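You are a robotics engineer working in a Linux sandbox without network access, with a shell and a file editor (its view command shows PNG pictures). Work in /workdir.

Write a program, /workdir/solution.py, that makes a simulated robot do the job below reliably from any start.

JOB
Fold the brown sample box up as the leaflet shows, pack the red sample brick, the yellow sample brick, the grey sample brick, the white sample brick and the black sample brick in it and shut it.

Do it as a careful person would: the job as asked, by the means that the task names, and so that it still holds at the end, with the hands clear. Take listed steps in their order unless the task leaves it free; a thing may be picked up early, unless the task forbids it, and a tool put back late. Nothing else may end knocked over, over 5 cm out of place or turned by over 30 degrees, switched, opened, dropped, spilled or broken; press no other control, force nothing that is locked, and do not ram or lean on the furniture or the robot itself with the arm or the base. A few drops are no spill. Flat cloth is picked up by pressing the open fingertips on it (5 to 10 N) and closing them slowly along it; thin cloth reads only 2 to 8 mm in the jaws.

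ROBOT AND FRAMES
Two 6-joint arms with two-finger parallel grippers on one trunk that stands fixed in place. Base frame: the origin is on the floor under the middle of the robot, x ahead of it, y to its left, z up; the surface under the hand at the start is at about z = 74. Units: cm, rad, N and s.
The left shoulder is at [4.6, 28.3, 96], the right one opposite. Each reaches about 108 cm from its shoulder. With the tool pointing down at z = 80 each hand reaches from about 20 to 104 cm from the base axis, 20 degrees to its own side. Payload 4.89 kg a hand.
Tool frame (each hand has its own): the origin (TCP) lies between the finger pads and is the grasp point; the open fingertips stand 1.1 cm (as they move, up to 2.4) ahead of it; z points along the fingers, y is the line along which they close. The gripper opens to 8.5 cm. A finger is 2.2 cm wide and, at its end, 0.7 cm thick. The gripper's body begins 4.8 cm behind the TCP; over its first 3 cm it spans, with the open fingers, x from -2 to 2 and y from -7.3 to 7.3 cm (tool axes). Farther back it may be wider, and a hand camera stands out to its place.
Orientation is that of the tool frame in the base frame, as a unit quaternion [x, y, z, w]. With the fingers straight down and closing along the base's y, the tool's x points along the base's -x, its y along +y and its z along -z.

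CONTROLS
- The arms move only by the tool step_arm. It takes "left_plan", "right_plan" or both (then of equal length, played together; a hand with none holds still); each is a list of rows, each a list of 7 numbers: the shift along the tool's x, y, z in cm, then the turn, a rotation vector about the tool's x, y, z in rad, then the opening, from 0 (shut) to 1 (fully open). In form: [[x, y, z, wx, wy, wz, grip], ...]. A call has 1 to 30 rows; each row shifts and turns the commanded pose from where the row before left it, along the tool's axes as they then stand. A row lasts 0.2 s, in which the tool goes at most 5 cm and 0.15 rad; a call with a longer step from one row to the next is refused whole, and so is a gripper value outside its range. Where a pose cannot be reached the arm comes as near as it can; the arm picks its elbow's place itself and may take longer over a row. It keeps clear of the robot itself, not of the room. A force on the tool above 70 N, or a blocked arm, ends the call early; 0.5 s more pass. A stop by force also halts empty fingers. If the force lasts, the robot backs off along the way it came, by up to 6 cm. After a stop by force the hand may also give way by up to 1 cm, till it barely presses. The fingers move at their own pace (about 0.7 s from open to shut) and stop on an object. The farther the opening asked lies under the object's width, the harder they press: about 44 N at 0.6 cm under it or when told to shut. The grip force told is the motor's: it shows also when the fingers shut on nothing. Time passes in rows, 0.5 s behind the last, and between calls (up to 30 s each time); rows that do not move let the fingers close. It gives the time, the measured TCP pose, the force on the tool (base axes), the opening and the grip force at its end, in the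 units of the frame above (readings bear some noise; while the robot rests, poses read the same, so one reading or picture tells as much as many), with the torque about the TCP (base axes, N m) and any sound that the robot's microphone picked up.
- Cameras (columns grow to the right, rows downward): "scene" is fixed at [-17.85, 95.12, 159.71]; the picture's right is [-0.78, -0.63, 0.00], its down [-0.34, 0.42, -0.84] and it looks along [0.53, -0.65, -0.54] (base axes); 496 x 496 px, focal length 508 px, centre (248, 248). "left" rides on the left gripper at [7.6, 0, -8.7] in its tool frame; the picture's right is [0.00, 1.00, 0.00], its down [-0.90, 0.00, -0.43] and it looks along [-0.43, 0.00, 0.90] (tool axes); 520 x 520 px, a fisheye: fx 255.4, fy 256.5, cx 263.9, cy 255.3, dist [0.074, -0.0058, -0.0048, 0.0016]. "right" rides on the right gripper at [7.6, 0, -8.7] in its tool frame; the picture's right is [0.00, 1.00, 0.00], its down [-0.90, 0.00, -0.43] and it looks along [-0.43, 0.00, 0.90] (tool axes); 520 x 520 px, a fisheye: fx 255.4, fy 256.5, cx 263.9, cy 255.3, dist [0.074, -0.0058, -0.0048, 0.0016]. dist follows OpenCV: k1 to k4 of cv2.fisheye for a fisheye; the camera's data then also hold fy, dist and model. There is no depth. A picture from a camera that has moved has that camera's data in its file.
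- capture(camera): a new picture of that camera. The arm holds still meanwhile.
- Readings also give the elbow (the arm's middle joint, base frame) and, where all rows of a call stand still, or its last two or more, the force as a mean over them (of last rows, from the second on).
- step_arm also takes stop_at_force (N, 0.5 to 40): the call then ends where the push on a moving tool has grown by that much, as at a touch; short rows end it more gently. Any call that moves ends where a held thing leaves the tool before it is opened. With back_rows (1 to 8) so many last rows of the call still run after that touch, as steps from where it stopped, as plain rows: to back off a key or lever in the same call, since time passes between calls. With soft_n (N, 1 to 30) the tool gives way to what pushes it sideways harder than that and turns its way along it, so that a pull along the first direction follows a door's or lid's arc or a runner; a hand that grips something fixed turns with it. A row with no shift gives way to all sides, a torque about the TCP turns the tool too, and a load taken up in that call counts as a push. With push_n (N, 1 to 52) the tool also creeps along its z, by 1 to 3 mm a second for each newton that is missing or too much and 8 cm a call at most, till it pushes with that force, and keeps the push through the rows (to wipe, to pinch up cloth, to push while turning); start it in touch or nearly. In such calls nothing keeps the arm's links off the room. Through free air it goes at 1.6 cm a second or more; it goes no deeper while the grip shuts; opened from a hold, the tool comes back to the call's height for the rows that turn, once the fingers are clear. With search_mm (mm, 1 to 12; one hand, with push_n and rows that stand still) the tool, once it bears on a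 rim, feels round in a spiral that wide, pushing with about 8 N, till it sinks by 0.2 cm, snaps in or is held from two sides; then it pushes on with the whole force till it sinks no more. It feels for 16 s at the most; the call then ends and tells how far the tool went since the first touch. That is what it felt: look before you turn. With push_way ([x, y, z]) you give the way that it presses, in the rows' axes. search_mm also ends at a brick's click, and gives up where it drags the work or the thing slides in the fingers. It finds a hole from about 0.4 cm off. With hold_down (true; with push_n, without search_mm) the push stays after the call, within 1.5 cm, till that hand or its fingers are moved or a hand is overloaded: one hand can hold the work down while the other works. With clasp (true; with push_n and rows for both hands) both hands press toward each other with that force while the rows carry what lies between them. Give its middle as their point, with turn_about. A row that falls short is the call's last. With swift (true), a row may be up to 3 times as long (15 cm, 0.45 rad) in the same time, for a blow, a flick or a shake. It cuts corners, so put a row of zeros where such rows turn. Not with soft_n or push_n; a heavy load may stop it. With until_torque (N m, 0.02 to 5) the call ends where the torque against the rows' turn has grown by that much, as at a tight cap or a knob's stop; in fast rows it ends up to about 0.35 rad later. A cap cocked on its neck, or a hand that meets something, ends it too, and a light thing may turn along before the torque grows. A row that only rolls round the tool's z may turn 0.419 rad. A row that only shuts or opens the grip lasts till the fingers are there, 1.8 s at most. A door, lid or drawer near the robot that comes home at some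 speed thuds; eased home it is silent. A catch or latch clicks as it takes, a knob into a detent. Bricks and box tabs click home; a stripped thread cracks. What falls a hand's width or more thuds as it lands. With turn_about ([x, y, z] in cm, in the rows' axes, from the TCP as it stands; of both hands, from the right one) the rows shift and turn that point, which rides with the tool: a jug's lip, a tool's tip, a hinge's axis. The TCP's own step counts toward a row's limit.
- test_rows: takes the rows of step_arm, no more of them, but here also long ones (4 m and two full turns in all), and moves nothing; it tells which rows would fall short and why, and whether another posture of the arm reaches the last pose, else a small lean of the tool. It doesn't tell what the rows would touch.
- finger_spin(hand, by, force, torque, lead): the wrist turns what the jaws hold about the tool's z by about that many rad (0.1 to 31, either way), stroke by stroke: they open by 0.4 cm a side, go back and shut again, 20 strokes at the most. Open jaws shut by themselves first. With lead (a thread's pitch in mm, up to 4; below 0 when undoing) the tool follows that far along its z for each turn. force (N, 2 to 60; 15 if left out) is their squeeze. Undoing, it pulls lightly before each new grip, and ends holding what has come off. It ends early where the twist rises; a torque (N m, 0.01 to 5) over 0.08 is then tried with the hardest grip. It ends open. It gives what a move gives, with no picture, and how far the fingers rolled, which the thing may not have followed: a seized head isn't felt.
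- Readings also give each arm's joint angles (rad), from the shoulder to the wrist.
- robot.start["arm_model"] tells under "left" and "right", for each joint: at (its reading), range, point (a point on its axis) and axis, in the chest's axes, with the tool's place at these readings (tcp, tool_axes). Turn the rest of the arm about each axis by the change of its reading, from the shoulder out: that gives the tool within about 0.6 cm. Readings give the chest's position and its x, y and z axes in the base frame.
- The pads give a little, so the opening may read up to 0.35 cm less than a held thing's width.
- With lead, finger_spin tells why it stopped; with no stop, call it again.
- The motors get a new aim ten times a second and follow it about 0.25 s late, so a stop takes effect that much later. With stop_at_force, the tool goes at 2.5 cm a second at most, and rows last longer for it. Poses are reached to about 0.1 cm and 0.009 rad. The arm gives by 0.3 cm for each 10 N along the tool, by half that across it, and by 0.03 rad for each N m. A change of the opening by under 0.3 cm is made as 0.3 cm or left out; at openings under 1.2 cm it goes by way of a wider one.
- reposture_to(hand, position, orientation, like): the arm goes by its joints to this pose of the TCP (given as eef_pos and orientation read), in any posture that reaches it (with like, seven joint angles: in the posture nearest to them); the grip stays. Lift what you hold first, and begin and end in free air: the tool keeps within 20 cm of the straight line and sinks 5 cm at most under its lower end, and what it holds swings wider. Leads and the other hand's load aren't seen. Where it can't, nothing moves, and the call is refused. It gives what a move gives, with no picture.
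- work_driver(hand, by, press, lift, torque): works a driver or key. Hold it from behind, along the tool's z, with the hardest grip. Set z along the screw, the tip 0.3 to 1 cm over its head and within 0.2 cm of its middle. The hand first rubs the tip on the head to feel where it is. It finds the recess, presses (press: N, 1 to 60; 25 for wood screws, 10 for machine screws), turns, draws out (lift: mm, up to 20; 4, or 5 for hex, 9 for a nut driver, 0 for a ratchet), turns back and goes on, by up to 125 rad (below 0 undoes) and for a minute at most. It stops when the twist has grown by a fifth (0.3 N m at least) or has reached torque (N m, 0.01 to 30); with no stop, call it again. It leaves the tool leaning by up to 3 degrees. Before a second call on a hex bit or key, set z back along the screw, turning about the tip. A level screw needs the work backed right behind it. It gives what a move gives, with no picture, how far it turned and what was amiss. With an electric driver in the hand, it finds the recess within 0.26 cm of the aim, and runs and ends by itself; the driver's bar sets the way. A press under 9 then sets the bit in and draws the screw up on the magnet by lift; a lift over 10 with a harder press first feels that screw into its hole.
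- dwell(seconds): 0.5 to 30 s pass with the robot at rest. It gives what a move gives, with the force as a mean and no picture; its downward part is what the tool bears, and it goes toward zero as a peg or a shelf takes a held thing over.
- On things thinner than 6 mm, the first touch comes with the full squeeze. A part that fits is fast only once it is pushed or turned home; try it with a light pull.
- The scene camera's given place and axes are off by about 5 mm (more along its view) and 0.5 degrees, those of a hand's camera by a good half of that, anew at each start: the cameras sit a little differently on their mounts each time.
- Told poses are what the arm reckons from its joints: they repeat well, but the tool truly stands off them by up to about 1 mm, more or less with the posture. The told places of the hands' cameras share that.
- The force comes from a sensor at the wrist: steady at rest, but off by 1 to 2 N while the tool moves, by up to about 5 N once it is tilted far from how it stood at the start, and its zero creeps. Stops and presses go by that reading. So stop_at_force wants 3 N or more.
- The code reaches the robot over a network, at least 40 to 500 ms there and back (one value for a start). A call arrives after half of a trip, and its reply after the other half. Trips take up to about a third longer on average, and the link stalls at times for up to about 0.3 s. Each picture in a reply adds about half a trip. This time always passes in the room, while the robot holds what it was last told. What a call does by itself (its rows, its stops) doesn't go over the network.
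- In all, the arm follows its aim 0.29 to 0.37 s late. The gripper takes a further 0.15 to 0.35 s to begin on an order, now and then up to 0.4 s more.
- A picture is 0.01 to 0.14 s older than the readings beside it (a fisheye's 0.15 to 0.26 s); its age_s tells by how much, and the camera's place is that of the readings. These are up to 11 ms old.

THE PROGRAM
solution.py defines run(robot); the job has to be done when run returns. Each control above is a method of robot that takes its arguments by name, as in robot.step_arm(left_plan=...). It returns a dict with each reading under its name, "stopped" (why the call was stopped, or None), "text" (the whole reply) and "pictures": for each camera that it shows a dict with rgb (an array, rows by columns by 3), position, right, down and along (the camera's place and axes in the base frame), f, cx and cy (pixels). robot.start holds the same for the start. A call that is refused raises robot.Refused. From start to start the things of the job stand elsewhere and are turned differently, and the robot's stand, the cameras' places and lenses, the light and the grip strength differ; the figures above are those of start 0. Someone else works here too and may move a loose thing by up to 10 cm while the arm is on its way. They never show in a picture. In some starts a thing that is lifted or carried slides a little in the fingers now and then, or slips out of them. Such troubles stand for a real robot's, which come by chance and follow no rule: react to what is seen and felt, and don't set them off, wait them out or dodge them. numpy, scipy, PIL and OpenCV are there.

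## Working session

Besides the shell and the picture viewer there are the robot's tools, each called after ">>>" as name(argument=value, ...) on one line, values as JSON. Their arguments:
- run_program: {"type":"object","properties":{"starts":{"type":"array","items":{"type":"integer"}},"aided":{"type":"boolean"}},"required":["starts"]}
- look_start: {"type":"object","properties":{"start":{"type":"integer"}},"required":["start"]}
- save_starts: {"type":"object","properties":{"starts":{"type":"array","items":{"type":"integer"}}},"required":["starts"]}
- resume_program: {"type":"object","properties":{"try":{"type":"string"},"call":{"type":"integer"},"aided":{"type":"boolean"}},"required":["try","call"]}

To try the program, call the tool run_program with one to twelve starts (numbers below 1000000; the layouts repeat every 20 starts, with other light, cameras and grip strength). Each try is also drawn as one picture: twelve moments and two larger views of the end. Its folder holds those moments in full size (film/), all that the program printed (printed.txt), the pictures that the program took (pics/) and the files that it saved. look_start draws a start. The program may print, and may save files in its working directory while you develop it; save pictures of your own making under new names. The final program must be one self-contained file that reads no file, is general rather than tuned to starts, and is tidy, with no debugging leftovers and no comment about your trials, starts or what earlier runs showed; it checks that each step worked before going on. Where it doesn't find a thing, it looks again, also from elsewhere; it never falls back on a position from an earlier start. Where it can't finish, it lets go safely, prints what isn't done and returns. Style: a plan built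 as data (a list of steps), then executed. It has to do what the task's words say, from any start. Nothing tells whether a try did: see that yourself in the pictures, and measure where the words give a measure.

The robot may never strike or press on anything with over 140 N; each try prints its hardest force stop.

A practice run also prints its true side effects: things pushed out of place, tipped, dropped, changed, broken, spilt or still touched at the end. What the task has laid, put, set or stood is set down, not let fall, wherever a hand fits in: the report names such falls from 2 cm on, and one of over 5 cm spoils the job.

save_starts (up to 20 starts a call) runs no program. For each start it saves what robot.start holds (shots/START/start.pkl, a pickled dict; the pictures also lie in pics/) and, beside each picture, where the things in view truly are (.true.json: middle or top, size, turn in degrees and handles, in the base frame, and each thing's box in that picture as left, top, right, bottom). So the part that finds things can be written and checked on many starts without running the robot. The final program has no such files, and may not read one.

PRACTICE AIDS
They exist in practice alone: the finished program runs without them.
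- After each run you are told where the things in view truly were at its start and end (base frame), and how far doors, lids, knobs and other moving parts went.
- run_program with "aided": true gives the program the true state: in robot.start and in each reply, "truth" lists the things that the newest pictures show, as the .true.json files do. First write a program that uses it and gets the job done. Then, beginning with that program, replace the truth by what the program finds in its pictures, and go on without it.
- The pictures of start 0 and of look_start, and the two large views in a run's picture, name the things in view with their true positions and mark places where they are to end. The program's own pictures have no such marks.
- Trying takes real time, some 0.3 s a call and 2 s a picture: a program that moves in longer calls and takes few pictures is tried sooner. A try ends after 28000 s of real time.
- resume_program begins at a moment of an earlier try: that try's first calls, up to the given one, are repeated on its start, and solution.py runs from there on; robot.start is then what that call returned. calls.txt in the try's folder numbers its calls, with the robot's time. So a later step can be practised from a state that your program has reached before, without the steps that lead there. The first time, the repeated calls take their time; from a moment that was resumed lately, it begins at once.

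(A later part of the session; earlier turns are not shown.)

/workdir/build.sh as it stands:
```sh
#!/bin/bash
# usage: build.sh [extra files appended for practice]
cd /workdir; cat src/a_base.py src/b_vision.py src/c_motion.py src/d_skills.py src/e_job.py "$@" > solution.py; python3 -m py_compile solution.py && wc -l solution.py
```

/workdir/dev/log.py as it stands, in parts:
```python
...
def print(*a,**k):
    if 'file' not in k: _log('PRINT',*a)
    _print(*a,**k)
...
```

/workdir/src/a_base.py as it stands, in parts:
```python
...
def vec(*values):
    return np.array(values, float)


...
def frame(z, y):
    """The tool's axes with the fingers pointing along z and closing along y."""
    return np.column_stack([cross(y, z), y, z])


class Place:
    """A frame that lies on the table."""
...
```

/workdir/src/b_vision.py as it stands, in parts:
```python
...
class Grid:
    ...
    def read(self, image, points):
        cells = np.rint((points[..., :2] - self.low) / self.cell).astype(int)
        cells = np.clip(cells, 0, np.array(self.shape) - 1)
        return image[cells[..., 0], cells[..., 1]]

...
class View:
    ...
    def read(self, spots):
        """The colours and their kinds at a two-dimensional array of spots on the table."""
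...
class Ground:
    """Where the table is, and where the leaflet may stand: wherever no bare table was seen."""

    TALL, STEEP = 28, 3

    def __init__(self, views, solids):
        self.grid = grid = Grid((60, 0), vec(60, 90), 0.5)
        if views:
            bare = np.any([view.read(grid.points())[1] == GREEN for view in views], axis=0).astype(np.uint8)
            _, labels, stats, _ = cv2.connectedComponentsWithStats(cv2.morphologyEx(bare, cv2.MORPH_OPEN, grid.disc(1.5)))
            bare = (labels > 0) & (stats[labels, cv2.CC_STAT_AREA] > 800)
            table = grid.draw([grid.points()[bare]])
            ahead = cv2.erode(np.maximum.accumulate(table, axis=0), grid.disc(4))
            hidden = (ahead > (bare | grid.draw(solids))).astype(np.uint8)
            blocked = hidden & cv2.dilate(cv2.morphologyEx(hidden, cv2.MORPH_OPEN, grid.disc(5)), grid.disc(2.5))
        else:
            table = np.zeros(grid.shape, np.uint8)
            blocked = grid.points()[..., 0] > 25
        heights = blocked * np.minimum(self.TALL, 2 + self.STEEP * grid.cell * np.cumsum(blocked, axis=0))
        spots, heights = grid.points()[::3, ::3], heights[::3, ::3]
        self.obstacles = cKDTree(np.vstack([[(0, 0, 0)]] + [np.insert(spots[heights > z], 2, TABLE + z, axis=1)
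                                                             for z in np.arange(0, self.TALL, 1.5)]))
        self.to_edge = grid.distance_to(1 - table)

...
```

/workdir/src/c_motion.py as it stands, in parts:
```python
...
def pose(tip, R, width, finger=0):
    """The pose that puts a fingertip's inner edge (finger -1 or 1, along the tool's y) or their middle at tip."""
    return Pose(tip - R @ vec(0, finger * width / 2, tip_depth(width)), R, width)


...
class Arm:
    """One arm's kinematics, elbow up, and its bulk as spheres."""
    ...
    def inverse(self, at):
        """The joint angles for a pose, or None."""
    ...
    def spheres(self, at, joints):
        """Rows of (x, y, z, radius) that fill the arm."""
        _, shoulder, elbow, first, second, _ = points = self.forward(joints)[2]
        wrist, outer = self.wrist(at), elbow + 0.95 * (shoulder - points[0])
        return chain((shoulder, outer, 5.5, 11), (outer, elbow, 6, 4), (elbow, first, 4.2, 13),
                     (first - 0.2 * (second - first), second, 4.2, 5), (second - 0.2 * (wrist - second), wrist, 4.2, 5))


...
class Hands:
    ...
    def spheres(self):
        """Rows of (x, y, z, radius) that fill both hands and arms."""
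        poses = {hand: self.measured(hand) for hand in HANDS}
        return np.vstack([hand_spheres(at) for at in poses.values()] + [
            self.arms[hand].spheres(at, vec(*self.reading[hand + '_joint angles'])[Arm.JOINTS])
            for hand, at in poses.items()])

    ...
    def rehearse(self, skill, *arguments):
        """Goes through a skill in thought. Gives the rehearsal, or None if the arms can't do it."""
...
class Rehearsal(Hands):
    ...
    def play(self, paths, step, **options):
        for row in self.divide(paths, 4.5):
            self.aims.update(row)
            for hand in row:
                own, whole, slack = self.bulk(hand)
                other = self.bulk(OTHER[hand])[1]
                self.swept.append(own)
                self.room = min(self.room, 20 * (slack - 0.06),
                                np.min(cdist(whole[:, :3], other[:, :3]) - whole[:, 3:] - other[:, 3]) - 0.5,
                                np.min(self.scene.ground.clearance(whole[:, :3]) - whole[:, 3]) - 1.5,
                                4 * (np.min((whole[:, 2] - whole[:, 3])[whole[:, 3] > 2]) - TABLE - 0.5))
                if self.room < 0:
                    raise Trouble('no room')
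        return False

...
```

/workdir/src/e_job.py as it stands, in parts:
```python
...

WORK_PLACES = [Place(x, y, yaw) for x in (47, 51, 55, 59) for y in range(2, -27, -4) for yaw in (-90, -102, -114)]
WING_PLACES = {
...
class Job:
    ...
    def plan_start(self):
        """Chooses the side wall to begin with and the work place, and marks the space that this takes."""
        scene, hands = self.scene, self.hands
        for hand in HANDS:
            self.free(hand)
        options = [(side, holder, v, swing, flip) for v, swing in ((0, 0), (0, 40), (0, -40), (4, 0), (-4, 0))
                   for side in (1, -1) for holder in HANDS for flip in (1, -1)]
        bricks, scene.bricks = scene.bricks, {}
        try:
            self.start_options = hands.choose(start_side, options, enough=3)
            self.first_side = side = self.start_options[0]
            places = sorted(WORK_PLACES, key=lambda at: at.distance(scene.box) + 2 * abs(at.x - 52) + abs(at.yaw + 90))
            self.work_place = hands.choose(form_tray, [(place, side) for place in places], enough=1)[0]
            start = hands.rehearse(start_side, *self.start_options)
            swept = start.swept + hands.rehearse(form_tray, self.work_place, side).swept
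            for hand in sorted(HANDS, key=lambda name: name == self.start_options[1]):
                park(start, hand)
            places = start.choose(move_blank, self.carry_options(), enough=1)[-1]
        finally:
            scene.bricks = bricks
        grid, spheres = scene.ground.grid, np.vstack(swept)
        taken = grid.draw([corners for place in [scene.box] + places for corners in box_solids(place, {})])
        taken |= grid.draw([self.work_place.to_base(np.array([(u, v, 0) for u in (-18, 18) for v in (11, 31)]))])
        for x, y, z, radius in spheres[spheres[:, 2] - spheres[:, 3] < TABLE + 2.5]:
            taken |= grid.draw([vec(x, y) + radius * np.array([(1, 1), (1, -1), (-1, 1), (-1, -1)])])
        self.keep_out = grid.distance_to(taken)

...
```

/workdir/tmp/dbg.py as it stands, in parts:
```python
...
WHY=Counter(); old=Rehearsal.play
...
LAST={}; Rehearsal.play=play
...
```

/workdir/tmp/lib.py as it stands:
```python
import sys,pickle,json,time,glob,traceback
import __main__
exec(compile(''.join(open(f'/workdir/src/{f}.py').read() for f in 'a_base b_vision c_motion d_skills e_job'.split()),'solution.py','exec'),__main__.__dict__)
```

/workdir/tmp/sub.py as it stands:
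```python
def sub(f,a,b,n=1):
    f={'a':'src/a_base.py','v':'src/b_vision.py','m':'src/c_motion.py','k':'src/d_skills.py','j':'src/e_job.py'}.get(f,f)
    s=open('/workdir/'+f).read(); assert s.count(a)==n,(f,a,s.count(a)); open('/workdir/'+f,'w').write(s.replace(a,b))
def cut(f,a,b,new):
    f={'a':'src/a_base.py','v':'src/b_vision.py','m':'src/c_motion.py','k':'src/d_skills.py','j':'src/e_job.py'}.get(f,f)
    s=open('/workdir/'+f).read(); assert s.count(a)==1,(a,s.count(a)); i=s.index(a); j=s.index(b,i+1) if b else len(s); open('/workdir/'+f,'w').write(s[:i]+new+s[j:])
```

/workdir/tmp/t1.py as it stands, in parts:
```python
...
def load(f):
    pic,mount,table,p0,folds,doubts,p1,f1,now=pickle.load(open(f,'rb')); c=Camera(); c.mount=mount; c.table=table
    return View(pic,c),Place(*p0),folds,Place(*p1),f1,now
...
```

```bash
cd /workdir && cat > tmp/t3.py <<'E'
import sys; sys.argv=sys.argv[:1]+['7','7'][:1]
exec(open('/workdir/tmp/dbg.py').read())
H=job.hands; job.scene.bricks={}
for yaw in (-90,-102,-114):
  for x in (43,47,51,55):
    for y in (-14,-18,-22,-26,-30):
        WHY.clear(); LAST.clear(); r=H.rehearse(form_tray,Place(x,y,yaw),-1)
        print(yaw,x,y,r and round(r.room,1),'' if r else ([k for k,n in WHY.most_common(2)],[(k,v[1].tolist(),*v[2:]) for k,v in LAST.items()][:2]))
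E
OMP_NUM_THREADS=1 python3 tmp/t3.py 2>&1 | tail -60 | sed "s/np.float64//g; s/'//g; s/form_tray, //g" | cut -c1-200
```

```text
-90 43 -14 None ([(fold_ear, left, ground)], [(ground, [53.3, 0.6, 75.0], (-0.3), fing)])
-90 43 -18 None ([(roll_front, right, joint3)], [(joint3, [33.8, -19.2, 81.2], (-0.4))])
-90 43 -22 None ([(fold_ear, right, joint3)], [(joint3, [31.9, -35.3, 75.0], (-0.1))])
-90 43 -26 None ([(fold_ear, right, joint3)], [(joint3, [32.7, -40.6, 75.0], (-0.1))])
-90 43 -30 None ([(fold_ear, right, joint3)], [(joint3, [32.7, -44.6, 75.0], (-0.0))])
-90 47 -14 None ([(fold_ear, reach, left, ground)], [(ground, [56.8, 1.2, 83.0], (-1.0), fing)])
-90 47 -18 None ([(fold_ear, left, ground)], [(ground, [58.4, -5.3, 75.0], (-0.1), w1)])
-90 47 -22 None ([(fold_ear, left, ground)], [(ground, [57.3, -7.4, 75.0], (-0.2), w1)])
-90 47 -26 None ([(fold_ear, reach, left, ground)], [(ground, [56.8, -10.8, 75.0], (-1.0), w1)])
-90 47 -30 None ([(fold_ear, reach, left, ground)], [(ground, [56.8, -14.8, 75.0], (-0.2), w1)])
-90 51 -14 None ([(fold_ear, reach, left, ground)], [(ground, [60.8, 1.2, 94.2], (-1.2), fing)])
-90 51 -18 None ([(fold_ear, reach, left, ground)], [(ground, [60.8, -2.8, 75.0], (-1.2), w1)])
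-90 51 -22 None ([(fold_ear, reach, left, ground)], [(ground, [60.8, -6.8, 79.5], (-0.3), w1)])
-90 51 -26 None ([(fold_ear, reach, left, ground)], [(ground, [60.8, -10.8, 79.5], (-0.9), w1)])
-90 51 -30 None ([(fold_ear, reach, left, ground)], [(ground, [60.8, -14.8, 75.0], (-2.1), w1)])
-90 55 -14 None ([(fold_ear, reach, left, ground)], [(ground, [64.8, 1.2, 101.6], (-0.0), fing)])
-90 55 -18 None ([(fold_ear, reach, left, ground)], [(ground, [64.8, -2.8, 83.0], (-0.5), fing)])
-90 55 -22 None ([(start_side, press_floor, left, ground)], [(ground, [55.0, -19.0, 74.7], (-0.6), w1)])
-90 55 -26 None ([(start_side, press_floor, left, ground)], [(ground, [55.0, -23.0, 74.7], (-0.4), w1)])
-90 55 -30 None ([(fold_ear, reach, left, ground)], [(ground, [64.8, -14.8, 79.5], (-0.5), w1)])
-102 43 -14 None ([(fold_ear, reach, left, ground)], [(ground, [55.7, -1.2, 79.5], (-0.2), fing)])
-102 43 -18 None ([(fold_ear, left, ground)], [(ground, [56.8, -8.5, 75.0], (-0.1), w1)])
-102 43 -22 None ([(fold_ear, left, ground)], [(ground, [56.2, -9.9, 75.0], (-0.2), w1)])
-102 43 -26 None ([(fold_ear, reach, left, ground)], [(ground, [55.7, -13.2, 75.0], (-0.1), w1)])
-102 43 -30 None ([(fold_ear, reach, right, joint3)], [(joint3, [30.3, -42.8, 79.5], (-0.1))])
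-102 47 -14 None ([(fold_ear, reach, left, ground)], [(ground, [59.7, -1.2, 90.3], (-0.1), fing)])
-102 47 -18 None ([(fold_ear, reach, left, ground)], [(ground, [59.7, -5.2, 75.0], (-1.0), w1)])
-102 47 -22 None ([(fold_ear, reach, left, ground)], [(ground, [59.7, -9.2, 79.5], (-0.1), w1)])
-102 47 -26 None ([(fold_ear, reach, left, ground)], [(ground, [59.7, -13.2, 79.5], (-0.1), w1)])
-102 47 -30 None ([(roll_front, reach, right, joint3), (roll_front, reach, right, arms)], [(joint3, [27.7, -19.8, 84.0], (-0.1)), (arms, [45.7, -30.4, 83.8], (-0.7), cam, body)])
-102 51 -14 None ([(fold_ear, reach, left, ground)], [(ground, [63.7, -1.2, 94.2], (-0.6), fing)])
-102 51 -18 None ([(fold_ear, reach, left, ground)], [(ground, [63.7, -5.2, 79.5], (-1.6), w1)])
-102 51 -22 None ([(fold_ear, reach, left, ground)], [(ground, [63.7, -9.2, 79.5], (-1.9), w1)])
-102 51 -26 None ([(fold_ear, reach, left, ground)], [(ground, [63.7, -13.2, 79.5], (-1.5), w1)])
-102 51 -30 None ([(fold_ear, reach, left, ground)], [(ground, [63.7, -17.2, 75.0], (-0.2), w1)])
-102 55 -14 None ([(fold_ear, reach, left, ground)], [(ground, [67.7, -1.2, 97.1], (-0.2), fing)])
-102 55 -18 None ([(start_side, press_floor, reach, left, ground)], [(ground, [55.6, -15.1, 77.0], (-0.1), w1)])
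-102 55 -22 None ([(start_side, press_floor, reach, left, ground)], [(ground, [55.6, -19.1, 77.0], (-1.7), w1)])
-102 55 -26 None ([(start_side, press_floor, reach, left, ground)], [(ground, [55.6, -23.1, 77.0], (-1.2), w1)])
-102 55 -30 None ([(fold_ear, reach, left, ground)], [(ground, [67.7, -17.2, 75.0], (-1.4), w1)])
-114 43 -14 None ([(start_side, fold_side, push, right, joint3)], [(joint3, [38.6, -24.0, 78.4], (-0.1))])
-114 43 -18 None ([(start_side, fold_side, push, right, joint3)], [(joint3, [38.6, -28.0, 78.4], (-0.1))])
-114 43 -22 None ([(fold_ear, reach, left, ground)], [(ground, [58.1, -12.1, 75.0], (-2.1), w1)])
-114 43 -26 None ([(fold_ear, reach, left, ground)], [(ground, [58.1, -16.1, 75.0], (-0.1), w1)])
-114 43 -30 None ([(fold_ear, reach, right, joint3)], [(joint3, [27.9, -39.9, 79.5], (-1.1))])
-114 47 -14 None ([(fold_ear, reach, left, ground)], [(ground, [62.1, -4.1, 79.5], (-0.7), w1)])
-114 47 -18 None ([(fold_ear, reach, left, ground)], [(ground, [62.1, -8.1, 79.5], (-1.2), w1)])
-114 47 -22 None ([(fold_ear, reach, left, ground)], [(ground, [62.1, -12.1, 79.5], (-1.4), w1)])
-114 47 -26 None ([(fold_ear, reach, left, ground)], [(ground, [62.1, -16.1, 75.0], (-1.1), w1)])
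-114 47 -30 None ([(fold_ear, reach, right, joint3)], [(joint3, [31.9, -39.9, 75.0], (-0.5))])
-114 51 -14 None ([(fold_ear, reach, left, ground)], [(ground, [66.1, -4.1, 79.5], (-2.1), w1)])
-114 51 -18 None ([(fold_ear, reach, left, ground)], [(ground, [66.1, -8.1, 79.5], (-2.0), w1)])
-114 51 -22 None ([(start_side, press_floor, reach, left, ground)], [(ground, [52.2, -19.3, 77.0], (-0.3), w1)])
-114 51 -26 None ([(fold_ear, reach, left, ground)], [(ground, [66.1, -16.1, 75.0], (-1.9), w1)])
-114 51 -30 1.2 
-114 55 -14 None ([(start_side, press_floor, reach, left, ground)], [(ground, [56.2, -11.3, 77.0], (-0.4), w1)])
-114 55 -18 None ([(start_side, press_floor, reach, left, ground)], [(ground, [56.2, -15.3, 80.5], (-0.2), w1)])
-114 55 -22 None ([(start_side, press_floor, reach, left, ground)], [(ground, [56.2, -19.3, 80.5], (-1.0), w1)])
-114 55 -26 None ([(start_side, press_floor, reach, left, ground)], [(ground, [56.2, -23.3, 80.5], (-0.1), w1)])
-114 55 -30 0.3 
```

```bash
cd /workdir && cat > tmp/t4.py <<'E'
exec(open('/workdir/tmp/lib.py').read())
np.set_printoptions(precision=1,suppress=True)
s=pickle.load(open('/workdir/shots/7/start.pkl','rb')); a=Arm(s['arm_model']['left'],s)
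at=pose(vec(57,-8,75),frame(-Z,V),6); q=a.inverse(at); print(a.hand_length,a.offset,a.drop); print(a.spheres(at,q)[-14:]-(0,0,74,0))
E
python3 tmp/t4.py
```

```text
24.200387839195475 -13.395805501372823 9.99263122713134
[[49.4 12.3 33.4  4.2]
 [51.5 10.9 31.3  4.2]
 [53.6  9.5 29.2  4.2]
 [55.7  8.1 27.1  4.2]
 [57.1 10.2 27.1  4.2]
 [55.   7.  27.1  4.2]
 [52.9  3.9 27.1  4.2]
 [50.8  0.7 27.1  4.2]
 [48.7 -2.5 27.1  4.2]
 [47.  -1.4 27.1  4.2]
 [49.5 -3.  27.1  4.2]
 [52.  -4.7 27.1  4.2]
 [54.5 -6.3 27.1  4.2]
 [57.  -8.  27.1  4.2]]
```

```bash
cd /workdir && python3 - <<'E'
exec(open('/workdir/tmp/sub.py').read())
sub('j','for y in range(2, -27, -4) for yaw','for y in range(2, -35, -4) for yaw')
sub('v','TALL, STEEP = 28, 3','TALL, STEEP = 27.5, 2.8')
sub('v','np.minimum(self.TALL, 2 + self.STEEP','np.minimum(self.TALL, 1 + self.STEEP')
sub('m','- whole[:, 3]) - 1.5,','- whole[:, 3]) - 1,')
E
OMP_NUM_THREADS=1 python3 tmp/fake.py 7 0 2>&1 | tail -12; ./build.sh dev/log.py
```

```text
7 ok (-1, 'right', 0, 40, 1) (51,-30,-114) (51,-6,180) (47,-11,-150) aside 3/0 leaf 3.4 sim 997s calls 494 pics 55 cpu 37
0 ok (1, 'left', 0, 40, 1) (51,-2,-90) (55,0,-180) (47,-11,-150) aside 2/0 leaf 5.5 sim 958s calls 477 pics 54 cpu 20
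1763 solution.py
```

>>> run_program(starts=[0,1,7,10,11,14,15,17], aided=true)

```text
start 0: the program ran to its end; ended at 747 s after 375 calls; force stops 0; side effects: none; picture: runs/041_start0/film.png
truly, at the start (base frame, cm): brown sample box middle [64.6, -2.3, 74.1], turned -115.0 degrees; red sample brick middle [38.3, -5.7, 74.9], turned 96.0 degrees; brown sample box inside top [64.8, -2.4, 74.3], turned -115.0 degrees; yellow sample brick middle [35.1, -16.7, 74.9], turned 54.0 degrees; grey sample brick middle [44.8, -42.2, 74.9], turned 22.0 degrees; white sample brick middle [47.4, 24.3, 74.9], turned 94.0 degrees; black sample brick middle [57.5, 26.2, 74.9], turned -180.0 degrees; brown sample box right side middle [59.5, -13.2, 74.1], turned to 0.0 degrees (shut 90.0, open 0.0); brown sample box right back ear middle [68.3, -17.3, 74.1], turned to 0.0 degrees (shut 90.0, open 0.0); brown sample box right front ear middle [50.5, -8.9, 74.1], turned to -0.0 degrees (shut 90.0, open 0.0); brown sample box left front ear middle [60.7, 12.8, 74.1], turned to -0.0 degrees (shut 90.0, open 0.0); leaflet middle [81.1, 35.6, 87.3], turned -97.0 degrees; brown sample box right lid wing middle [77.4, -20.5, 74.1], turned to 0.0 degrees (shut 90.0, open 0.0); brown sample box left side middle [69.8, 8.6, 74.1], turned to 0.0 degrees (shut 90.0, open 0.0); brown sample box inner wall middle [51.0, 4.2, 74.1], turned to 0.0 degrees (shut 90.0, open 0.0); brown sample box wall top middle [53.4, 3.0, 74.1], turned to -0.0 degrees (shut 90.0, open 0.0)
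truly, at the end (base frame, cm): brown sample box middle [51.0, -2.3, 74.2], turned -90.0 degrees; red sample brick middle [48.7, -22.5, 74.9], turned 96.0 degrees; brown sample box inside top [51.2, -2.3, 74.3], turned -90.0 degrees; yellow sample brick middle [32.5, -19.6, 74.9], turned 53.0 degrees; grey sample brick middle [44.8, -42.2, 74.9], turned 22.0 degrees; white sample brick middle [47.4, 24.3, 74.9], turned 94.0 degrees; black sample brick middle [57.5, 26.2, 74.9], turned -180.0 degrees; brown sample box right side middle [51.1, -12.2, 76.5], turned to 84.7 degrees (shut 90.0, open 0.0)
truly, parts that move: brown sample box right side turns from 90 (shut) to 0 (open) degrees: 0 at the start, 0 to 140.5 on the way, 84.7 at the end; brown sample box right back ear turns from 90 (shut) to 0 (open) degrees: 0 at the start, -12.6 to 161.4 on the way, 95.1 at the end; brown sample box right front ear turns from 90 (shut) to 0 (open) degrees: -0 at the start, -12.6 to 159.8 on the way, 97.4 at the end; brown sample box left front ear turns from 90 (shut) to 0 (open) degrees: -0 at the start, -18.2 to 158.3 on the way, 94.9 at the end; brown sample box right lid wing turns from 90 (shut) to 0 (open) degrees: 0 at the start, 0 to 1.4 on the way, 1.3 at the end; brown sample box left side turns from 90 (shut) to 0 (open) degrees: 0 at the start, 0 to 142.6 on the way, 85.2 at the end; brown sample box inner wall turns from 90 (shut) to 0 (open) degrees: 0 at the start, 0 to 109.9 on the way, 62.2 at the end; brown sample box wall top turns from 90 (shut) to 0 (open) degrees: -0 at the start, -0 to 98.3 on the way, 55.6 at the end
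Could not fold one side wall up: the red brick slipped out.
Could not click the tabs into their slots: the tabs did not click.
Could not click the tabs into their slots: the tabs did not click.
Could not click the tabs into their slots: the tabs did not click.
375 747s click the tabs into their : FAILED (51,-2,-90) Rs=85
Not done: click the tabs into their slots; fold the back wall up; pack the red brick; pack the yellow brick; pack the grey brick; pack the white brick; pack the black brick; fold the left wing in; fold the right wing in; fold the flap in; shut the lid; take the hands away.
375 calls, 747 s, real 1053 s; Fw=51 Iw=62 LBe=96 LFe=95 Lw=1 Ls=85 RBe=95 RFe=97 Rw=1 Rs=85 Wt=56

start 1: the program ran to its end; ended at 266 s after 180 calls; force stops 0; side effects: none; picture: runs/041_start1/film.png
truly, at the start (base frame, cm): brown sample box middle [50.2, 0.3, 74.1], turned 74.0 degrees; red sample brick middle [47.2, -30.5, 74.9], turned 172.0 degrees; brown sample box inside top [50.1, 0.4, 74.3], turned 74.0 degrees; yellow sample brick middle [75.4, -21.0, 74.9], turned -157.0 degrees; grey sample brick middle [67.0, -29.2, 74.9], turned -136.0 degrees; white sample brick middle [53.5, 31.6, 74.9], turned 75.0 degrees; black sample brick middle [63.3, 19.9, 74.9], turned 108.0 degrees; brown sample box left front ear middle [56.5, -14.0, 74.1], turned to -0.0 degrees (shut 90.0, open 0.0); brown sample box inner wall middle [64.8, -3.9, 74.1], turned to 0.0 degrees (shut 90.0, open 0.0); brown sample box left side middle [46.9, -11.2, 74.1], turned to 0.0 degrees (shut 90.0, open 0.0); brown sample box wall top middle [62.2, -3.2, 74.1], turned to 0.0 degrees (shut 90.0, open 0.0); brown sample box front wall middle [59.6, -2.4, 74.1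], turned to -0.0 degrees (shut 90.0, open 0.0); leaflet middle [82.0, 45.7, 87.3], turned -99.0 degrees; brown sample box right front ear middle [63.2, 9.0, 74.1], turned to -0.0 degrees (shut 90.0, open 0.0); brown sample box right side middle [53.6, 11.8, 74.1], turned to -0.0 degrees (shut 90.0, open 0.0); brown sample box left back ear middle [37.6, -8.5, 74.1], turned to 0.0 degrees (shut 90.0, open 0.0)
truly, at the end (base frame, cm): brown sample box middle [50.2, 0.3, 74.1], turned 74.0 degrees; red sample brick middle [47.2, -30.5, 74.9], turned 172.0 degrees; brown sample box inside top [50.1, 0.4, 74.3], turned 74.0 degrees; yellow sample brick middle [75.4, -21.0, 74.9], turned -157.0 degrees; grey sample brick middle [67.0, -29.2, 74.9], turned -136.0 degrees; white sample brick middle [53.5, 31.6, 74.9], turned 75.0 degrees; black sample brick middle [63.3, 19.9, 74.9], turned 108.0 degrees; brown sample box right back ear middle [44.3, 14.5, 74.1], turned to 0.0 degrees (shut 90.0, open 0.0); brown sample box right lid wing middle [34.8, 16.2, 74.1], turned to 0.0 degrees (shut 90.0, open 0.0)
truly, parts that move: brown sample box left front ear turns from 90 (shut) to 0 (open) degrees: -0 at the start, -0 to -0 on the way, -0 at the end; brown sample box inner wall turns from 90 (shut) to 0 (open) degrees: 0 at the start, 0 to 0 on the way, 0 at the end; brown sample box left side turns from 90 (shut) to 0 (open) degrees: 0 at the start, 0 to 0 on the way, 0 at the end; brown sample box wall top turns from 90 (shut) to 0 (open) degrees: 0 at the start, 0 to 0 on the way, 0 at the end; brown sample box front wall turns from 90 (shut) to 0 (open) degrees: -0 at the start, -0 to -0 on the way, -0 at the end; brown sample box right front ear turns from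 90 (shut) to 0 (open) degrees: -0 at the start, -0 to -0 on the way, -0 at the end; brown sample box right side turns from 90 (shut) to 0 (open) degrees: -0 at the start, -0 to -0 on the way, -0 at the end; brown sample box left back ear turns from 90 (shut) to 0 (open) degrees: 0 at the start, 0 to 0 on the way, 0 at the end
Could not find the blank and the bricks: the views of the blank disagree.
Could not find the blank and the bricks: the views of the blank disagree.
Could not find the blank and the bricks: the views of the blank disagree.
180 266s find the blank and the bri: FAILED (50,0,74) 
Not done: find the blank and the bricks; fold one side wall up; bring the blank in front of the robot; fold the other side wall up; fold the left front ear in; fold the left back ear in; fold the right front ear in; fold the right back ear in; fold the front wall up and roll the inner wall over; click the tabs into their slots; fold the back wall up; pack the red brick; pack the yellow brick; pack the grey brick; pack the white brick; pack the black brick; fold the left wing in; fold the right wing in; fold the flap in; shut the lid; take the hands away.
180 calls, 266 s, real 291 s;

start 7: the program ran to its end; ended at 294 s after 180 calls; force stops 0; side effects: none; picture: runs/041_start7/film.png
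truly, at the start (base frame, cm): brown sample box middle [35.8, -13.2, 74.1], turned -102.0 degrees; red sample brick middle [45.2, -43.1, 74.9], turned 66.0 degrees; brown sample box inside top [35.9, -13.2, 74.3], turned -102.0 degrees; yellow sample brick middle [38.5, -31.0, 74.9], turned 162.0 degrees; grey sample brick middle [54.1, -38.5, 74.9], turned 127.0 degrees; white sample brick middle [35.7, 12.5, 74.9], turned -122.0 degrees; black sample brick middle [45.3, 11.8, 74.9], turned -71.0 degrees; brown sample box left lid wing middle [57.0, -6.5, 74.1], turned to 0.0 degrees (shut 90.0, open 0.0); brown sample box left back ear middle [47.8, -3.5, 74.1], turned to 0.0 degrees (shut 90.0, open 0.0); leaflet middle [67.9, 26.4, 87.3], turned -98.0 degrees; brown sample box left side middle [38.3, -1.4, 74.1], turned to 0.0 degrees (shut 90.0, open 0.0); brown sample box lid middle [54.4, -17.2, 74.1], turned to -0.0 degrees (shut 90.0, open 0.0); brown sample box back wall middle [45.3, -15.2, 74.1], turned to -0.0 degrees (shut 90.0, open 0.0); brown sample box lid flap middle [63.0, -19.0, 74.1], turned to 0.0 degrees (shut 90.0, open 0.0); brown sample box left front ear middle [28.6, 0.7, 74.1], turned to -0.0 degrees (shut 90.0, open 0.0); brown sample box right lid wing middle [52.3, -28.0, 74.1], turned to 0.0 degrees (shut 90.0, open 0.0)
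truly, at the end (base frame, cm): brown sample box middle [35.8, -13.2, 74.1], turned -102.0 degrees; red sample brick middle [45.2, -43.1, 74.9], turned 66.0 degrees; brown sample box inside top [35.9, -13.2, 74.3], turned -102.0 degrees; yellow sample brick middle [38.5, -31.0, 74.9], turned 162.0 degrees; grey sample brick middle [54.1, -38.5, 74.9], turned 127.0 degrees; white sample brick middle [35.7, 12.5, 74.9], turned -122.0 degrees; black sample brick middle [45.3, 11.8, 74.9], turned -71.0 degrees; brown sample box right back ear middle [42.7, -26.9, 74.1], turned to 0.0 degrees (shut 90.0, open 0.0); brown sample box right lid wing middle [52.3, -28.0, 74.1], turned to 0.0 degrees (shut 90.0, open 0.0); leaflet middle [67.9, 26.4, 87.3], turned -98.0 degrees; brown sample box right side middle [33.2, -24.9, 74.1], turned to 0.0 degrees (shut 90.0, open 0.0); brown sample box back wall middle [45.3, -15.2, 74.1], turned to -0.0 degrees (shut 90.0, open 0.0); brown sample box lid middle [54.4, -17.2, 74.1], turned to -0.0 degrees (shut 90.0, open 0.0); brown sample box right front ear middle [23.5, -22.8, 74.1], turned to -0.0 degrees (shut 90.0, open 0.0); brown sample box lid flap middle [63.0, -19.0, 74.1], turned to 0.0 degrees (shut 90.0, open 0.0)
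truly, parts that move: brown sample box left lid wing turns from 90 (shut) to 0 (open) degrees: 0 at the start, 0 to 0 on the way, 0 at the end; brown sample box left back ear turns from 90 (shut) to 0 (open) degrees: 0 at the start, 0 to 0 on the way, 0 at the end; brown sample box left side turns from 90 (shut) to 0 (open) degrees: 0 at the start, 0 to 0 on the way, 0 at the end; brown sample box lid turns from 90 (shut) to 0 (open) degrees: -0 at the start, -0 to -0 on the way, -0 at the end; brown sample box back wall turns from 90 (shut) to 0 (open) degrees: -0 at the start, -0 to -0 on the way, -0 at the end; brown sample box lid flap turns from 90 (shut) to 0 (open) degrees: 0 at the start, 0 to 0 on the way, 0 at the end; brown sample box left front ear turns from 90 (shut) to 0 (open) degrees: -0 at the start, -0 to -0 on the way, -0 at the end; brown sample box right lid wing turns from 90 (shut) to 0 (open) degrees: 0 at the start, 0 to 0 on the way, 0 at the end
Could not find the blank and the bricks: the views of the blank disagree.
Could not find the blank and the bricks: the views of the blank disagree.
Could not find the blank and the bricks: the views of the blank disagree.
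180 294s find the blank and the bri: FAILED (36,-13,-102) 
Not done: find the blank and the bricks; fold one side wall up; bring the blank in front of the robot; fold the other side wall up; fold the left front ear in; fold the left back ear in; fold the right front ear in; fold the right back ear in; fold the front wall up and roll the inner wall over; click the tabs into their slots; fold the back wall up; pack the red brick; pack the yellow brick; pack the grey brick; pack the white brick; pack the black brick; fold the left wing in; fold the right wing in; fold the flap in; shut the lid; take the hands away.
180 calls, 294 s, real 330 s;

start 10: the program ran to its end; ended at 638 s after 320 calls; force stops 1, the hardest at 70 N; side effects: none; picture: runs/041_start10/film.png
truly, at the start (base frame, cm): brown sample box middle [64.4, 5.8, 74.1], turned -148.0 degrees; red sample brick middle [39.5, 0.7, 74.9], turned 144.0 degrees; brown sample box inside top [64.5, 5.6, 74.3], turned -148.0 degrees; yellow sample brick middle [39.1, -19.5, 74.9], turned 30.0 degrees; grey sample brick middle [59.9, -19.8, 74.9], turned 165.0 degrees; white sample brick middle [39.1, 29.9, 74.9], turned -151.0 degrees; black sample brick middle [37.5, 17.8, 74.9], turned -72.0 degrees; brown sample box right back ear middle [59.3, -8.8, 74.1], turned to 0.0 degrees (shut 90.0, open 0.0); brown sample box right lid wing middle [65.3, -16.4, 74.1], turned to 0.0 degrees (shut 90.0, open 0.0); brown sample box inner wall middle [56.4, 18.6, 74.1], turned to 0.0 degrees (shut 90.0, open 0.0); brown sample box wall top middle [57.8, 16.4, 74.1], turned to -0.0 degrees (shut 90.0, open 0.0); brown sample box front wall middle [59.2, 14.1, 74.1], turned to -0.0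 degrees (shut 90.0, open 0.0); brown sample box left front ear middle [69.3, 20.6, 74.1], turned to -0.0 degrees (shut 90.0, open 0.0); brown sample box right side middle [54.2, -0.6, 74.1], turned to 0.0 degrees (shut 90.0, open 0.0); brown sample box right front ear middle [48.9, 7.9, 74.1], turned to -0.0 degrees (shut 90.0, open 0.0); brown sample box lid middle [74.4, -10.3, 74.1], turned to 0.0 degrees (shut 90.0, open 0.0)
truly, at the end (base frame, cm): brown sample box middle [51.4, 1.4, 74.2], turned -91.0 degrees; red sample brick middle [48.6, -18.3, 74.9], turned 144.0 degrees; brown sample box inside top [51.6, 1.4, 74.3], turned -91.0 degrees; yellow sample brick middle [38.9, -23.3, 74.9], turned 30.0 degrees; grey sample brick middle [59.6, -23.3, 74.9], turned 166.0 degrees; white sample brick middle [39.1, 29.9, 74.9], turned -151.0 degrees; black sample brick middle [49.7, 28.0, 74.9], turned -72.0 degrees; brown sample box left front ear middle [43.2, 9.9, 77.4], turned to 63.9 degrees (shut 90.0, open 0.0); brown sample box left side middle [51.6, 12.1, 76.3], turned to 63.6 degrees (shut 90.0, open 0.0)
truly, parts that move: brown sample box right back ear turns from 90 (shut) to 0 (open) degrees: 0 at the start, -8.3 to 0.1 on the way, -1.2 at the end; brown sample box right lid wing turns from 90 (shut) to 0 (open) degrees: 0 at the start, 0 to 1.4 on the way, 1.4 at the end; brown sample box inner wall turns from 90 (shut) to 0 (open) degrees: 0 at the start, 0 to 0 on the way, 0 at the end; brown sample box wall top turns from 90 (shut) to 0 (open) degrees: -0 at the start, -0 to 0.1 on the way, 0 at the end; brown sample box front wall turns from 90 (shut) to 0 (open) degrees: -0 at the start, -0.1 to 0.3 on the way, 0 at the end; brown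 sample box left front ear turns from 90 (shut) to 0 (open) degrees: -0 at the start, -15.9 to 100 on the way, 63.9 at the end; brown sample box right side turns from 90 (shut) to 0 (open) degrees: 0 at the start, 0 to 138.5 on the way, 81.4 at the end; brown sample box right front ear turns from 90 (shut) to 0 (open) degrees: -0 at the start, -8.3 to -0 on the way, -0.6 at the end
Could not fold the left back ear in: the left back ear stands at 3 degrees.
Could not fold the left back ear in: an arm was held up: stopped in row 2 (left hand): the force on the tool passed its limit at 70 N (the readings are from after the stop); the commanded pose is now the measured one.
Could not fold the left back ear in: the left back ear stands at 3 degrees.
320 638s fold the left back ear in: FAILED (51,1,-91) LFe=64 Ls=64
Not done: fold the left back ear in; fold the right front ear in; fold the right back ear in; fold the front wall up and roll the inner wall over; click the tabs into their slots; fold the back wall up; pack the red brick; pack the yellow brick; pack the grey brick; pack the white brick; pack the black brick; fold the left wing in; fold the right wing in; fold the flap in; shut the lid; take the hands away.
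320 calls, 638 s, real 825 s; LFe=64 Ls=64 RBe=-1 RFe=-1 Rw=1 Rs=81

start 11: the program ran to its end; ended at 1149 s after 543 calls; force stops 0; side effects: none; picture: runs/041_start11/film.png
truly, at the start (base frame, cm): brown sample box middle [43.6, -4.2, 74.1], turned -73.0 degrees; red sample brick middle [28.2, -21.7, 74.9], turned -144.0 degrees; brown sample box inside top [43.8, -4.2, 74.3], turned -73.0 degrees; yellow sample brick middle [42.8, -35.0, 74.9], turned -4.0 degrees; grey sample brick middle [58.3, -26.1, 74.9], turned -110.0 degrees; white sample brick middle [32.6, 26.1, 74.9], turned 37.0 degrees; black sample brick middle [43.6, 16.6, 74.9], turned -6.0 degrees; brown sample box right back ear middle [56.4, -12.8, 74.1], turned to 0.0 degrees (shut 90.0, open 0.0); brown sample box right side middle [47.1, -15.7, 74.1], turned to 0.0 degrees (shut 90.0, open 0.0); brown sample box right lid wing middle [65.3, -9.1, 74.1], turned to 0.0 degrees (shut 90.0, open 0.0); brown sample box right front ear middle [37.6, -18.7, 74.1], turned to -0.0 degrees (shut 90.0, open 0.0); brown sample box left lid wing middle [58.8, 11.9, 74.1], turned to 0.0 degrees (shut 90.0, open 0.0); brown sample box left back ear middle [49.3, 10.1, 74.1], turned to 0.0 degrees (shut 90.0, open 0.0); brown sample box lid middle [61.8, 1.4, 74.1], turned to 0.0 degrees (shut 90.0, open 0.0); brown sample box back wall middle [52.9, -1.4, 74.1], turned to -0.0 degrees (shut 90.0, open 0.0); brown sample box left side middle [40.1, 7.2, 74.1], turned to 0.0 degrees (shut 90.0, open 0.0)
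truly, at the end (base frame, cm): brown sample box middle [47.4, -11.2, 74.1], turned -148.0 degrees; red sample brick middle [47.5, -11.6, 75.2], turned 122.0 degrees; brown sample box inside top [47.5, -11.4, 74.3], turned -148.0 degrees; yellow sample brick middle [44.7, -13.3, 75.2], turned 122.0 degrees; grey sample brick middle [42.0, -15.3, 75.2], turned 122.0 degrees; white sample brick middle [50.6, -9.8, 75.2], turned -59.0 degrees; black sample brick middle [53.3, -8.0, 75.2], turned 122.0 degrees; brown sample box right back ear middle [45.2, -21.0, 76.5], turned to 89.4 degrees (shut 90.0, open 0.0); brown sample box right lid wing middle [39.7, -16.4, 77.4], turned to 88.3 degrees (shut 90.0, open 0.0); brown sample box back wall middle [51.4, -17.6, 76.5], turned to 87.1 degrees (shut 90.0, open 0.0); brown sample box right side middle [39.2, -16.3, 76.5], turned to 88.9 degrees (shut 90.0, open 0.0); brown sample box lid middle [47.8, -11.9, 79.2], turned to 90.2 degrees (shut 90.0, open 0.0); leaflet middle [77.1, 33.3, 87.3], turned -82.0 degrees; brown sample box left back ear middle [57.1, -13.6, 76.5], turned to 89.4 degrees (shut 90.0, open 0.0)
truly, parts that move: brown sample box right back ear turns from 90 (shut) to 0 (open) degrees: 0 at the start, -14.3 to 160.5 on the way, 89.4 at the end; brown sample box right side turns from 90 (shut) to 0 (open) degrees: 0 at the start, 0 to 141.4 on the way, 88.9 at the end; brown sample box right lid wing turns from 90 (shut) to 0 (open) degrees: 0 at the start, -1 to 151.6 on the way, 88.3 at the end; brown sample box right front ear turns from 90 (shut) to 0 (open) degrees: -0 at the start, -14.3 to 161.1 on the way, 89.6 at the end; brown sample box left lid wing turns from 90 (shut) to 0 (open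) degrees: 0 at the start, -0.3 to 154.8 on the way, 91.6 at the end; brown sample box left back ear turns from 90 (shut) to 0 (open) degrees: 0 at the start, -18.3 to 163.4 on the way, 89.4 at the end; brown sample box lid turns from 90 (shut) to 0 (open) degrees: 0 at the start, -2.5 to 90.2 on the way, 90.2 at the end; brown sample box back wall turns from 90 (shut) to 0 (open) degrees: -0 at the start, -1.2 to 90.8 on the way, 87.1 at the end
The box is folded, packed and shut.
543 calls, 1149 s, real 1886 s; Bw=87 Fw=89 Iw=94 LBe=89 LFe=90 Lw=92 Ls=90 Lid=90 Fl=89 RBe=89 RFe=90 Rw=88 Rs=89 Wt=85

start 14: the program ran to its end; ended at 383 s after 217 calls; force stops 0; side effects: none; picture: runs/041_start14/film.png
truly, at the start (base frame, cm): brown sample box middle [61.2, -20.3, 74.1], turned 12.0 degrees; red sample brick middle [47.8, -38.0, 74.9], turned 155.0 degrees; brown sample box inside top [61.2, -20.1, 74.3], turned 12.0 degrees; yellow sample brick middle [67.9, -45.9, 74.9], turned 12.0 degrees; grey sample brick middle [42.3, -25.3, 74.9], turned 2.0 degrees; white sample brick middle [60.5, 24.8, 74.9], turned 48.0 degrees; black sample brick middle [49.7, 19.4, 74.9], turned -36.0 degrees; brown sample box lid flap middle [55.5, 6.9, 74.1], turned to 0.0 degrees (shut 90.0, open 0.0); brown sample box lid middle [57.3, -1.7, 74.1], turned to 0.0 degrees (shut 90.0, open 0.0); brown sample box right lid wing middle [68.0, 0.8, 74.1], turned to 0.0 degrees (shut 90.0, open 0.0); brown sample box left lid wing middle [46.5, -3.6, 74.1], turned to 0.0 degrees (shut 90.0, open 0.0); brown sample box left front ear middle [51.5, -32.5, 74.1], turned to -0.0 degrees (shut 90.0, open 0.0); brown sample box inner wall middle [64.3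, -35.1, 74.1], turned to 0.0 degrees (shut 90.0, open 0.0); brown sample box wall top middle [63.8, -32.5, 74.1], turned to -0.0 degrees (shut 90.0, open 0.0); brown sample box back wall middle [59.2, -10.7, 74.1], turned to -0.0 degrees (shut 90.0, open 0.0); brown sample box front wall middle [63.2, -29.9, 74.1], turned to -0.0 degrees (shut 90.0, open 0.0)
truly, at the end (base frame, cm): brown sample box middle [51.2, -18.0, 74.2], turned -90.0 degrees; red sample brick middle [42.9, -53.2, 74.9], turned 155.0 degrees; brown sample box inside top [51.4, -18.0, 74.3], turned -90.0 degrees; yellow sample brick middle [65.5, -49.7, 74.9], turned 11.0 degrees; grey sample brick middle [53.5, -53.8, 74.9], turned 1.0 degrees; white sample brick middle [60.5, 24.8, 74.9], turned 48.0 degrees; black sample brick middle [49.7, 19.4, 74.9], turned -36.0 degrees; brown sample box right front ear middle [41.3, -30.0, 74.2], turned to 0.2 degrees (shut 90.0, open 0.0); brown sample box right side middle [51.3, -30.0, 74.2], turned to 0.4 degrees (shut 90.0, open 0.0); brown sample box right back ear middle [61.0, -29.9, 74.2], turned to 0.1 degrees (shut 90.0, open 0.0); brown sample box front wall middle [41.4, -18.0, 74.2], turned to 0.2 degrees (shut 90.0, open 0.0); brown sample box wall top middle [38.7, -18.1, 74.2], turned to -0.0 degrees (shut 90.0, open 0.0); brown sample box inner wall middle [36.1, -18.1, 74.2], turned to -0.0 degrees (shut 90.0, open 0.0)
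truly, parts that move: brown sample box lid flap turns from 90 (shut) to 0 (open) degrees: 0 at the start, 0 to 0 on the way, 0 at the end; brown sample box lid turns from 90 (shut) to 0 (open) degrees: 0 at the start, 0 to 0.1 on the way, 0 at the end; brown sample box right lid wing turns from 90 (shut) to 0 (open) degrees: 0 at the start, 0 to 0 on the way, 0 at the end; brown sample box left lid wing turns from 90 (shut) to 0 (open) degrees: 0 at the start, 0 to 0 on the way, -0 at the end; brown sample box left front ear turns from 90 (shut) to 0 (open) degrees: -0 at the start, -13.6 to -0 on the way, -0.8 at the end; brown sample box inner wall turns from 90 (shut) to 0 (open) degrees: 0 at the start, 0 to 0 on the way, -0 at the end; brown sample box wall top turns from 90 (shut) to 0 (open) degrees: -0 at the start, -0 to -0 on the way, -0 at the end; brown sample box back wall turns from 90 (shut) to 0 (open) degrees: -0 at the start, -0.7 to 0.1 on the way, -0 at the end
Could not fold one side wall up: the fingers missed the red brick.
Could not bring the blank in front of the robot: the box does not look as it should.
Could not bring the blank in front of the robot: the box does not look as it should.
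Could not bring the blank in front of the robot: the box does not look as it should.
217 383s bring the blank in front o: FAILED (51,-18,-90) 
Not done: bring the blank in front of the robot; fold the other side wall up; fold the left front ear in; fold the left back ear in; fold the right front ear in; fold the right back ear in; fold the front wall up and roll the inner wall over; click the tabs into their slots; fold the back wall up; pack the red brick; pack the yellow brick; pack the grey brick; pack the white brick; pack the black brick; fold the left wing in; fold the right wing in; fold the flap in; shut the lid; take the hands away.
217 calls, 383 s, real 441 s; LBe=-1 LFe=-1 Ls=83

start 15: the program ran to its end; ended at 583 s after 312 calls; force stops 0; side effects: none; picture: runs/041_start15/film.png
truly, at the start (base frame, cm): brown sample box middle [67.8, -4.3, 74.1], turned 80.0 degrees; red sample brick middle [46.7, -20.6, 74.9], turned 131.0 degrees; brown sample box inside top [67.6, -4.3, 74.3], turned 80.0 degrees; yellow sample brick middle [62.5, -23.9, 74.9], turned -2.0 degrees; grey sample brick middle [84.2, -25.5, 74.9], turned -8.0 degrees; white sample brick middle [55.7, 20.5, 74.9], turned 140.0 degrees; black sample brick middle [71.6, 24.1, 74.9], turned 152.0 degrees; brown sample box right lid wing middle [50.7, 9.9, 74.1], turned to 0.0 degrees (shut 90.0, open 0.0); brown sample box right back ear middle [60.4, 9.2, 74.1], turned to 0.0 degrees (shut 90.0, open 0.0); brown sample box lid middle [49.0, -0.9, 74.1], turned to 0.0 degrees (shut 90.0, open 0.0); brown sample box right side middle [69.9, 7.5, 74.1], turned to 0.0 degrees (shut 90.0, open 0.0); brown sample box back wall middle [58.1, -2.6, 74.1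], turned to -0.0 degrees (shut 90.0, open 0.0); brown sample box lid flap middle [40.4, 0.7, 74.1], turned to 0.0 degrees (shut 90.0, open 0.0); brown sample box left front ear middle [75.4, -18.0, 74.1], turned to -0.0 degrees (shut 90.0, open 0.0); brown sample box left side middle [65.6, -16.2, 74.1], turned to 0.0 degrees (shut 90.0, open 0.0); brown sample box right front ear middle [79.8, 5.7, 74.1], turned to -0.0 degrees (shut 90.0, open 0.0)
truly, at the end (base frame, cm): brown sample box middle [50.9, -6.1, 74.1], turned -90.0 degrees; red sample brick middle [46.8, -30.0, 74.9], turned 130.0 degrees; brown sample box inside top [51.1, -6.1, 74.3], turned -90.0 degrees; yellow sample brick middle [62.5, -31.3, 74.9], turned -3.0 degrees; grey sample brick middle [76.0, -37.7, 74.9], turned -7.0 degrees; white sample brick middle [54.0, 31.1, 74.9], turned 140.0 degrees; black sample brick middle [73.0, 28.5, 74.9], turned 152.0 degrees; brown sample box right front ear middle [41.0, -16.1, 76.5], turned to -0.8 degrees (shut 90.0, open 0.0); brown sample box right side middle [51.0, -16.0, 76.5], turned to 82.7 degrees (shut 90.0, open 0.0); brown sample box right back ear middle [60.7, -16.0, 76.5], turned to -0.8 degrees (shut 90.0, open 0.0)
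truly, parts that move: brown sample box right lid wing turns from 90 (shut) to 0 (open) degrees: 0 at the start, 0 to 0 on the way, 0 at the end; brown sample box right back ear turns from 90 (shut) to 0 (open) degrees: 0 at the start, -14.1 to 0 on the way, -0.8 at the end; brown sample box lid turns from 90 (shut) to 0 (open) degrees: 0 at the start, 0 to 0.1 on the way, -0 at the end; brown sample box right side turns from 90 (shut) to 0 (open) degrees: 0 at the start, 0 to 141.2 on the way, 82.7 at the end; brown sample box back wall turns from 90 (shut) to 0 (open) degrees: -0 at the start, -0.2 to 0.2 on the way, 0 at the end; brown sample box lid flap turns from 90 (shut) to 0 (open) degrees: 0 at the start, 0 to 0 on the way, 0 at the end; brown sample box left front ear turns from 90 (shut) to 0 (open) degrees: -0 at the start, -0 to -0 on the way, 0 at the end; brown sample box left side turns from 90 (shut) to 0 (open) degrees: 0 at the start, 0 to 5.9 on the way, 5.9 at the end
Could not fold the other side wall up: the left side stands at -0 degrees.
Could not fold the other side wall up: the left side stands at -0 degrees.
Could not fold the other side wall up: the left side stands at 5 degrees.
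312 583s fold the other side wall u: FAILED (51,-6,-89) RBe=-1 RFe=-1 Rs=83
Not done: fold the other side wall up; fold the left front ear in; fold the left back ear in; fold the right front ear in; fold the right back ear in; fold the front wall up and roll the inner wall over; click the tabs into their slots; fold the back wall up; pack the red brick; pack the yellow brick; pack the grey brick; pack the white brick; pack the black brick; fold the left wing in; fold the right wing in; fold the flap in; shut the lid; take the hands away.
312 calls, 583 s, real 812 s; Ls=6 RBe=-1 RFe=-1 Rs=83

start 17: the program ran to its end; ended at 1061 s after 567 calls; force stops 0; side effects: none; picture: runs/041_start17/film.png
truly, at the start (base frame, cm): brown sample box middle [69.1, -3.0, 74.1], turned 68.0 degrees; red sample brick middle [37.8, -11.6, 74.9], turned 67.0 degrees; brown sample box inside top [69.0, -3.0, 74.3], turned 68.0 degrees; yellow sample brick middle [44.5, -26.3, 74.9], turned 30.0 degrees; grey sample brick middle [65.5, -27.1, 74.9], turned 125.0 degrees; white sample brick middle [47.3, 35.5, 74.9], turned -109.0 degrees; black sample brick middle [60.0, 27.1, 74.9], turned 52.0 degrees; brown sample box left side middle [64.6, -14.2, 74.1], turned to 0.0 degrees (shut 90.0, open 0.0); brown sample box left front ear middle [73.8, -17.9, 74.1], turned to -0.0 degrees (shut 90.0, open 0.0); brown sample box left back ear middle [55.6, -10.4, 74.1], turned to 0.0 degrees (shut 90.0, open 0.0); brown sample box right lid wing middle [55.4, 14.5, 74.1], turned to 0.0 degrees (shut 90.0, open 0.0); brown sample box front wall middle [78.2, -6.8, 74.1], turned to -0.0 degrees (shut 90.0, open 0.0); leaflet middle [87.3, 35.5, 87.3],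 turned -98.0 degrees; brown sample box right back ear middle [64.7, 11.7, 74.1], turned to 0.0 degrees (shut 90.0, open 0.0); brown sample box wall top middle [80.7, -7.8, 74.1], turned to -0.0 degrees (shut 90.0, open 0.0); brown sample box inner wall middle [83.1, -8.8, 74.1], turned to 0.0 degrees (shut 90.0, open 0.0)
truly, at the end (base frame, cm): brown sample box middle [47.5, -11.5, 74.1], turned -148.0 degrees; red sample brick middle [47.7, -11.7, 75.2], turned -58.0 degrees; brown sample box inside top [47.6, -11.7, 74.3], turned -148.0 degrees; yellow sample brick middle [44.9, -13.5, 75.2], turned -58.0 degrees; grey sample brick middle [42.2, -15.3, 75.2], turned -58.0 degrees; white sample brick middle [50.9, -10.1, 75.2], turned 122.0 degrees; black sample brick middle [53.6, -8.1, 75.2], turned -58.0 degrees; brown sample box right back ear middle [45.3, -21.3, 76.5], turned to 89.4 degrees (shut 90.0, open 0.0); brown sample box right lid wing middle [39.9, -16.7, 77.3], turned to 90.8 degrees (shut 90.0, open 0.0); brown sample box back wall middle [51.5, -17.9, 76.5], turned to 87.3 degrees (shut 90.0, open 0.0); brown sample box right side middle [39.3, -16.7, 76.5], turned to 89.0 degrees (shut 90.0, open 0.0); brown sample box lid middle [47.9, -12.1, 79.0], turned to 91.0 degrees (shut 90.0, open 0.0); brown sample box left back ear middle [57.2, -13.9, 76.5], turned to 89.5 degrees (shut 90.0, open 0.0)
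truly, parts that move: brown sample box left side turns from 90 (shut) to 0 (open) degrees: 0 at the start, 0 to 142.1 on the way, 89.8 at the end; brown sample box left front ear turns from 90 (shut) to 0 (open) degrees: -0 at the start, -16.9 to 161.1 on the way, 89.6 at the end; brown sample box left back ear turns from 90 (shut) to 0 (open) degrees: 0 at the start, -16.8 to 161.2 on the way, 89.5 at the end; brown sample box right lid wing turns from 90 (shut) to 0 (open) degrees: 0 at the start, -1 to 153.4 on the way, 90.8 at the end; brown sample box front wall turns from 90 (shut) to 0 (open) degrees: -0 at the start, -0 to 90.5 on the way, 89.4 at the end; brown sample box right back ear turns from 90 (shut) to 0 (open) degrees: 0 at the start, -20.7 to 160 on the way, 89.4 at the end; brown sample box wall top turns from 90 (shut) to 0 (open) degrees: -0 at the start, -0 to 97.2 on the way, 85.1 at the end; brown sample box inner wall turns from 90 (shut) to 0 (open) degrees: 0 at the start, 0 to 109.1 on the way, 94 at the end
The box is folded, packed and shut.
567 calls, 1061 s, real 1774 s; Bw=87 Fw=89 Iw=94 LBe=90 LFe=90 Lw=88 Ls=90 Lid=91 Fl=88 RBe=89 RFe=90 Rw=91 Rs=89 Wt=85
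```

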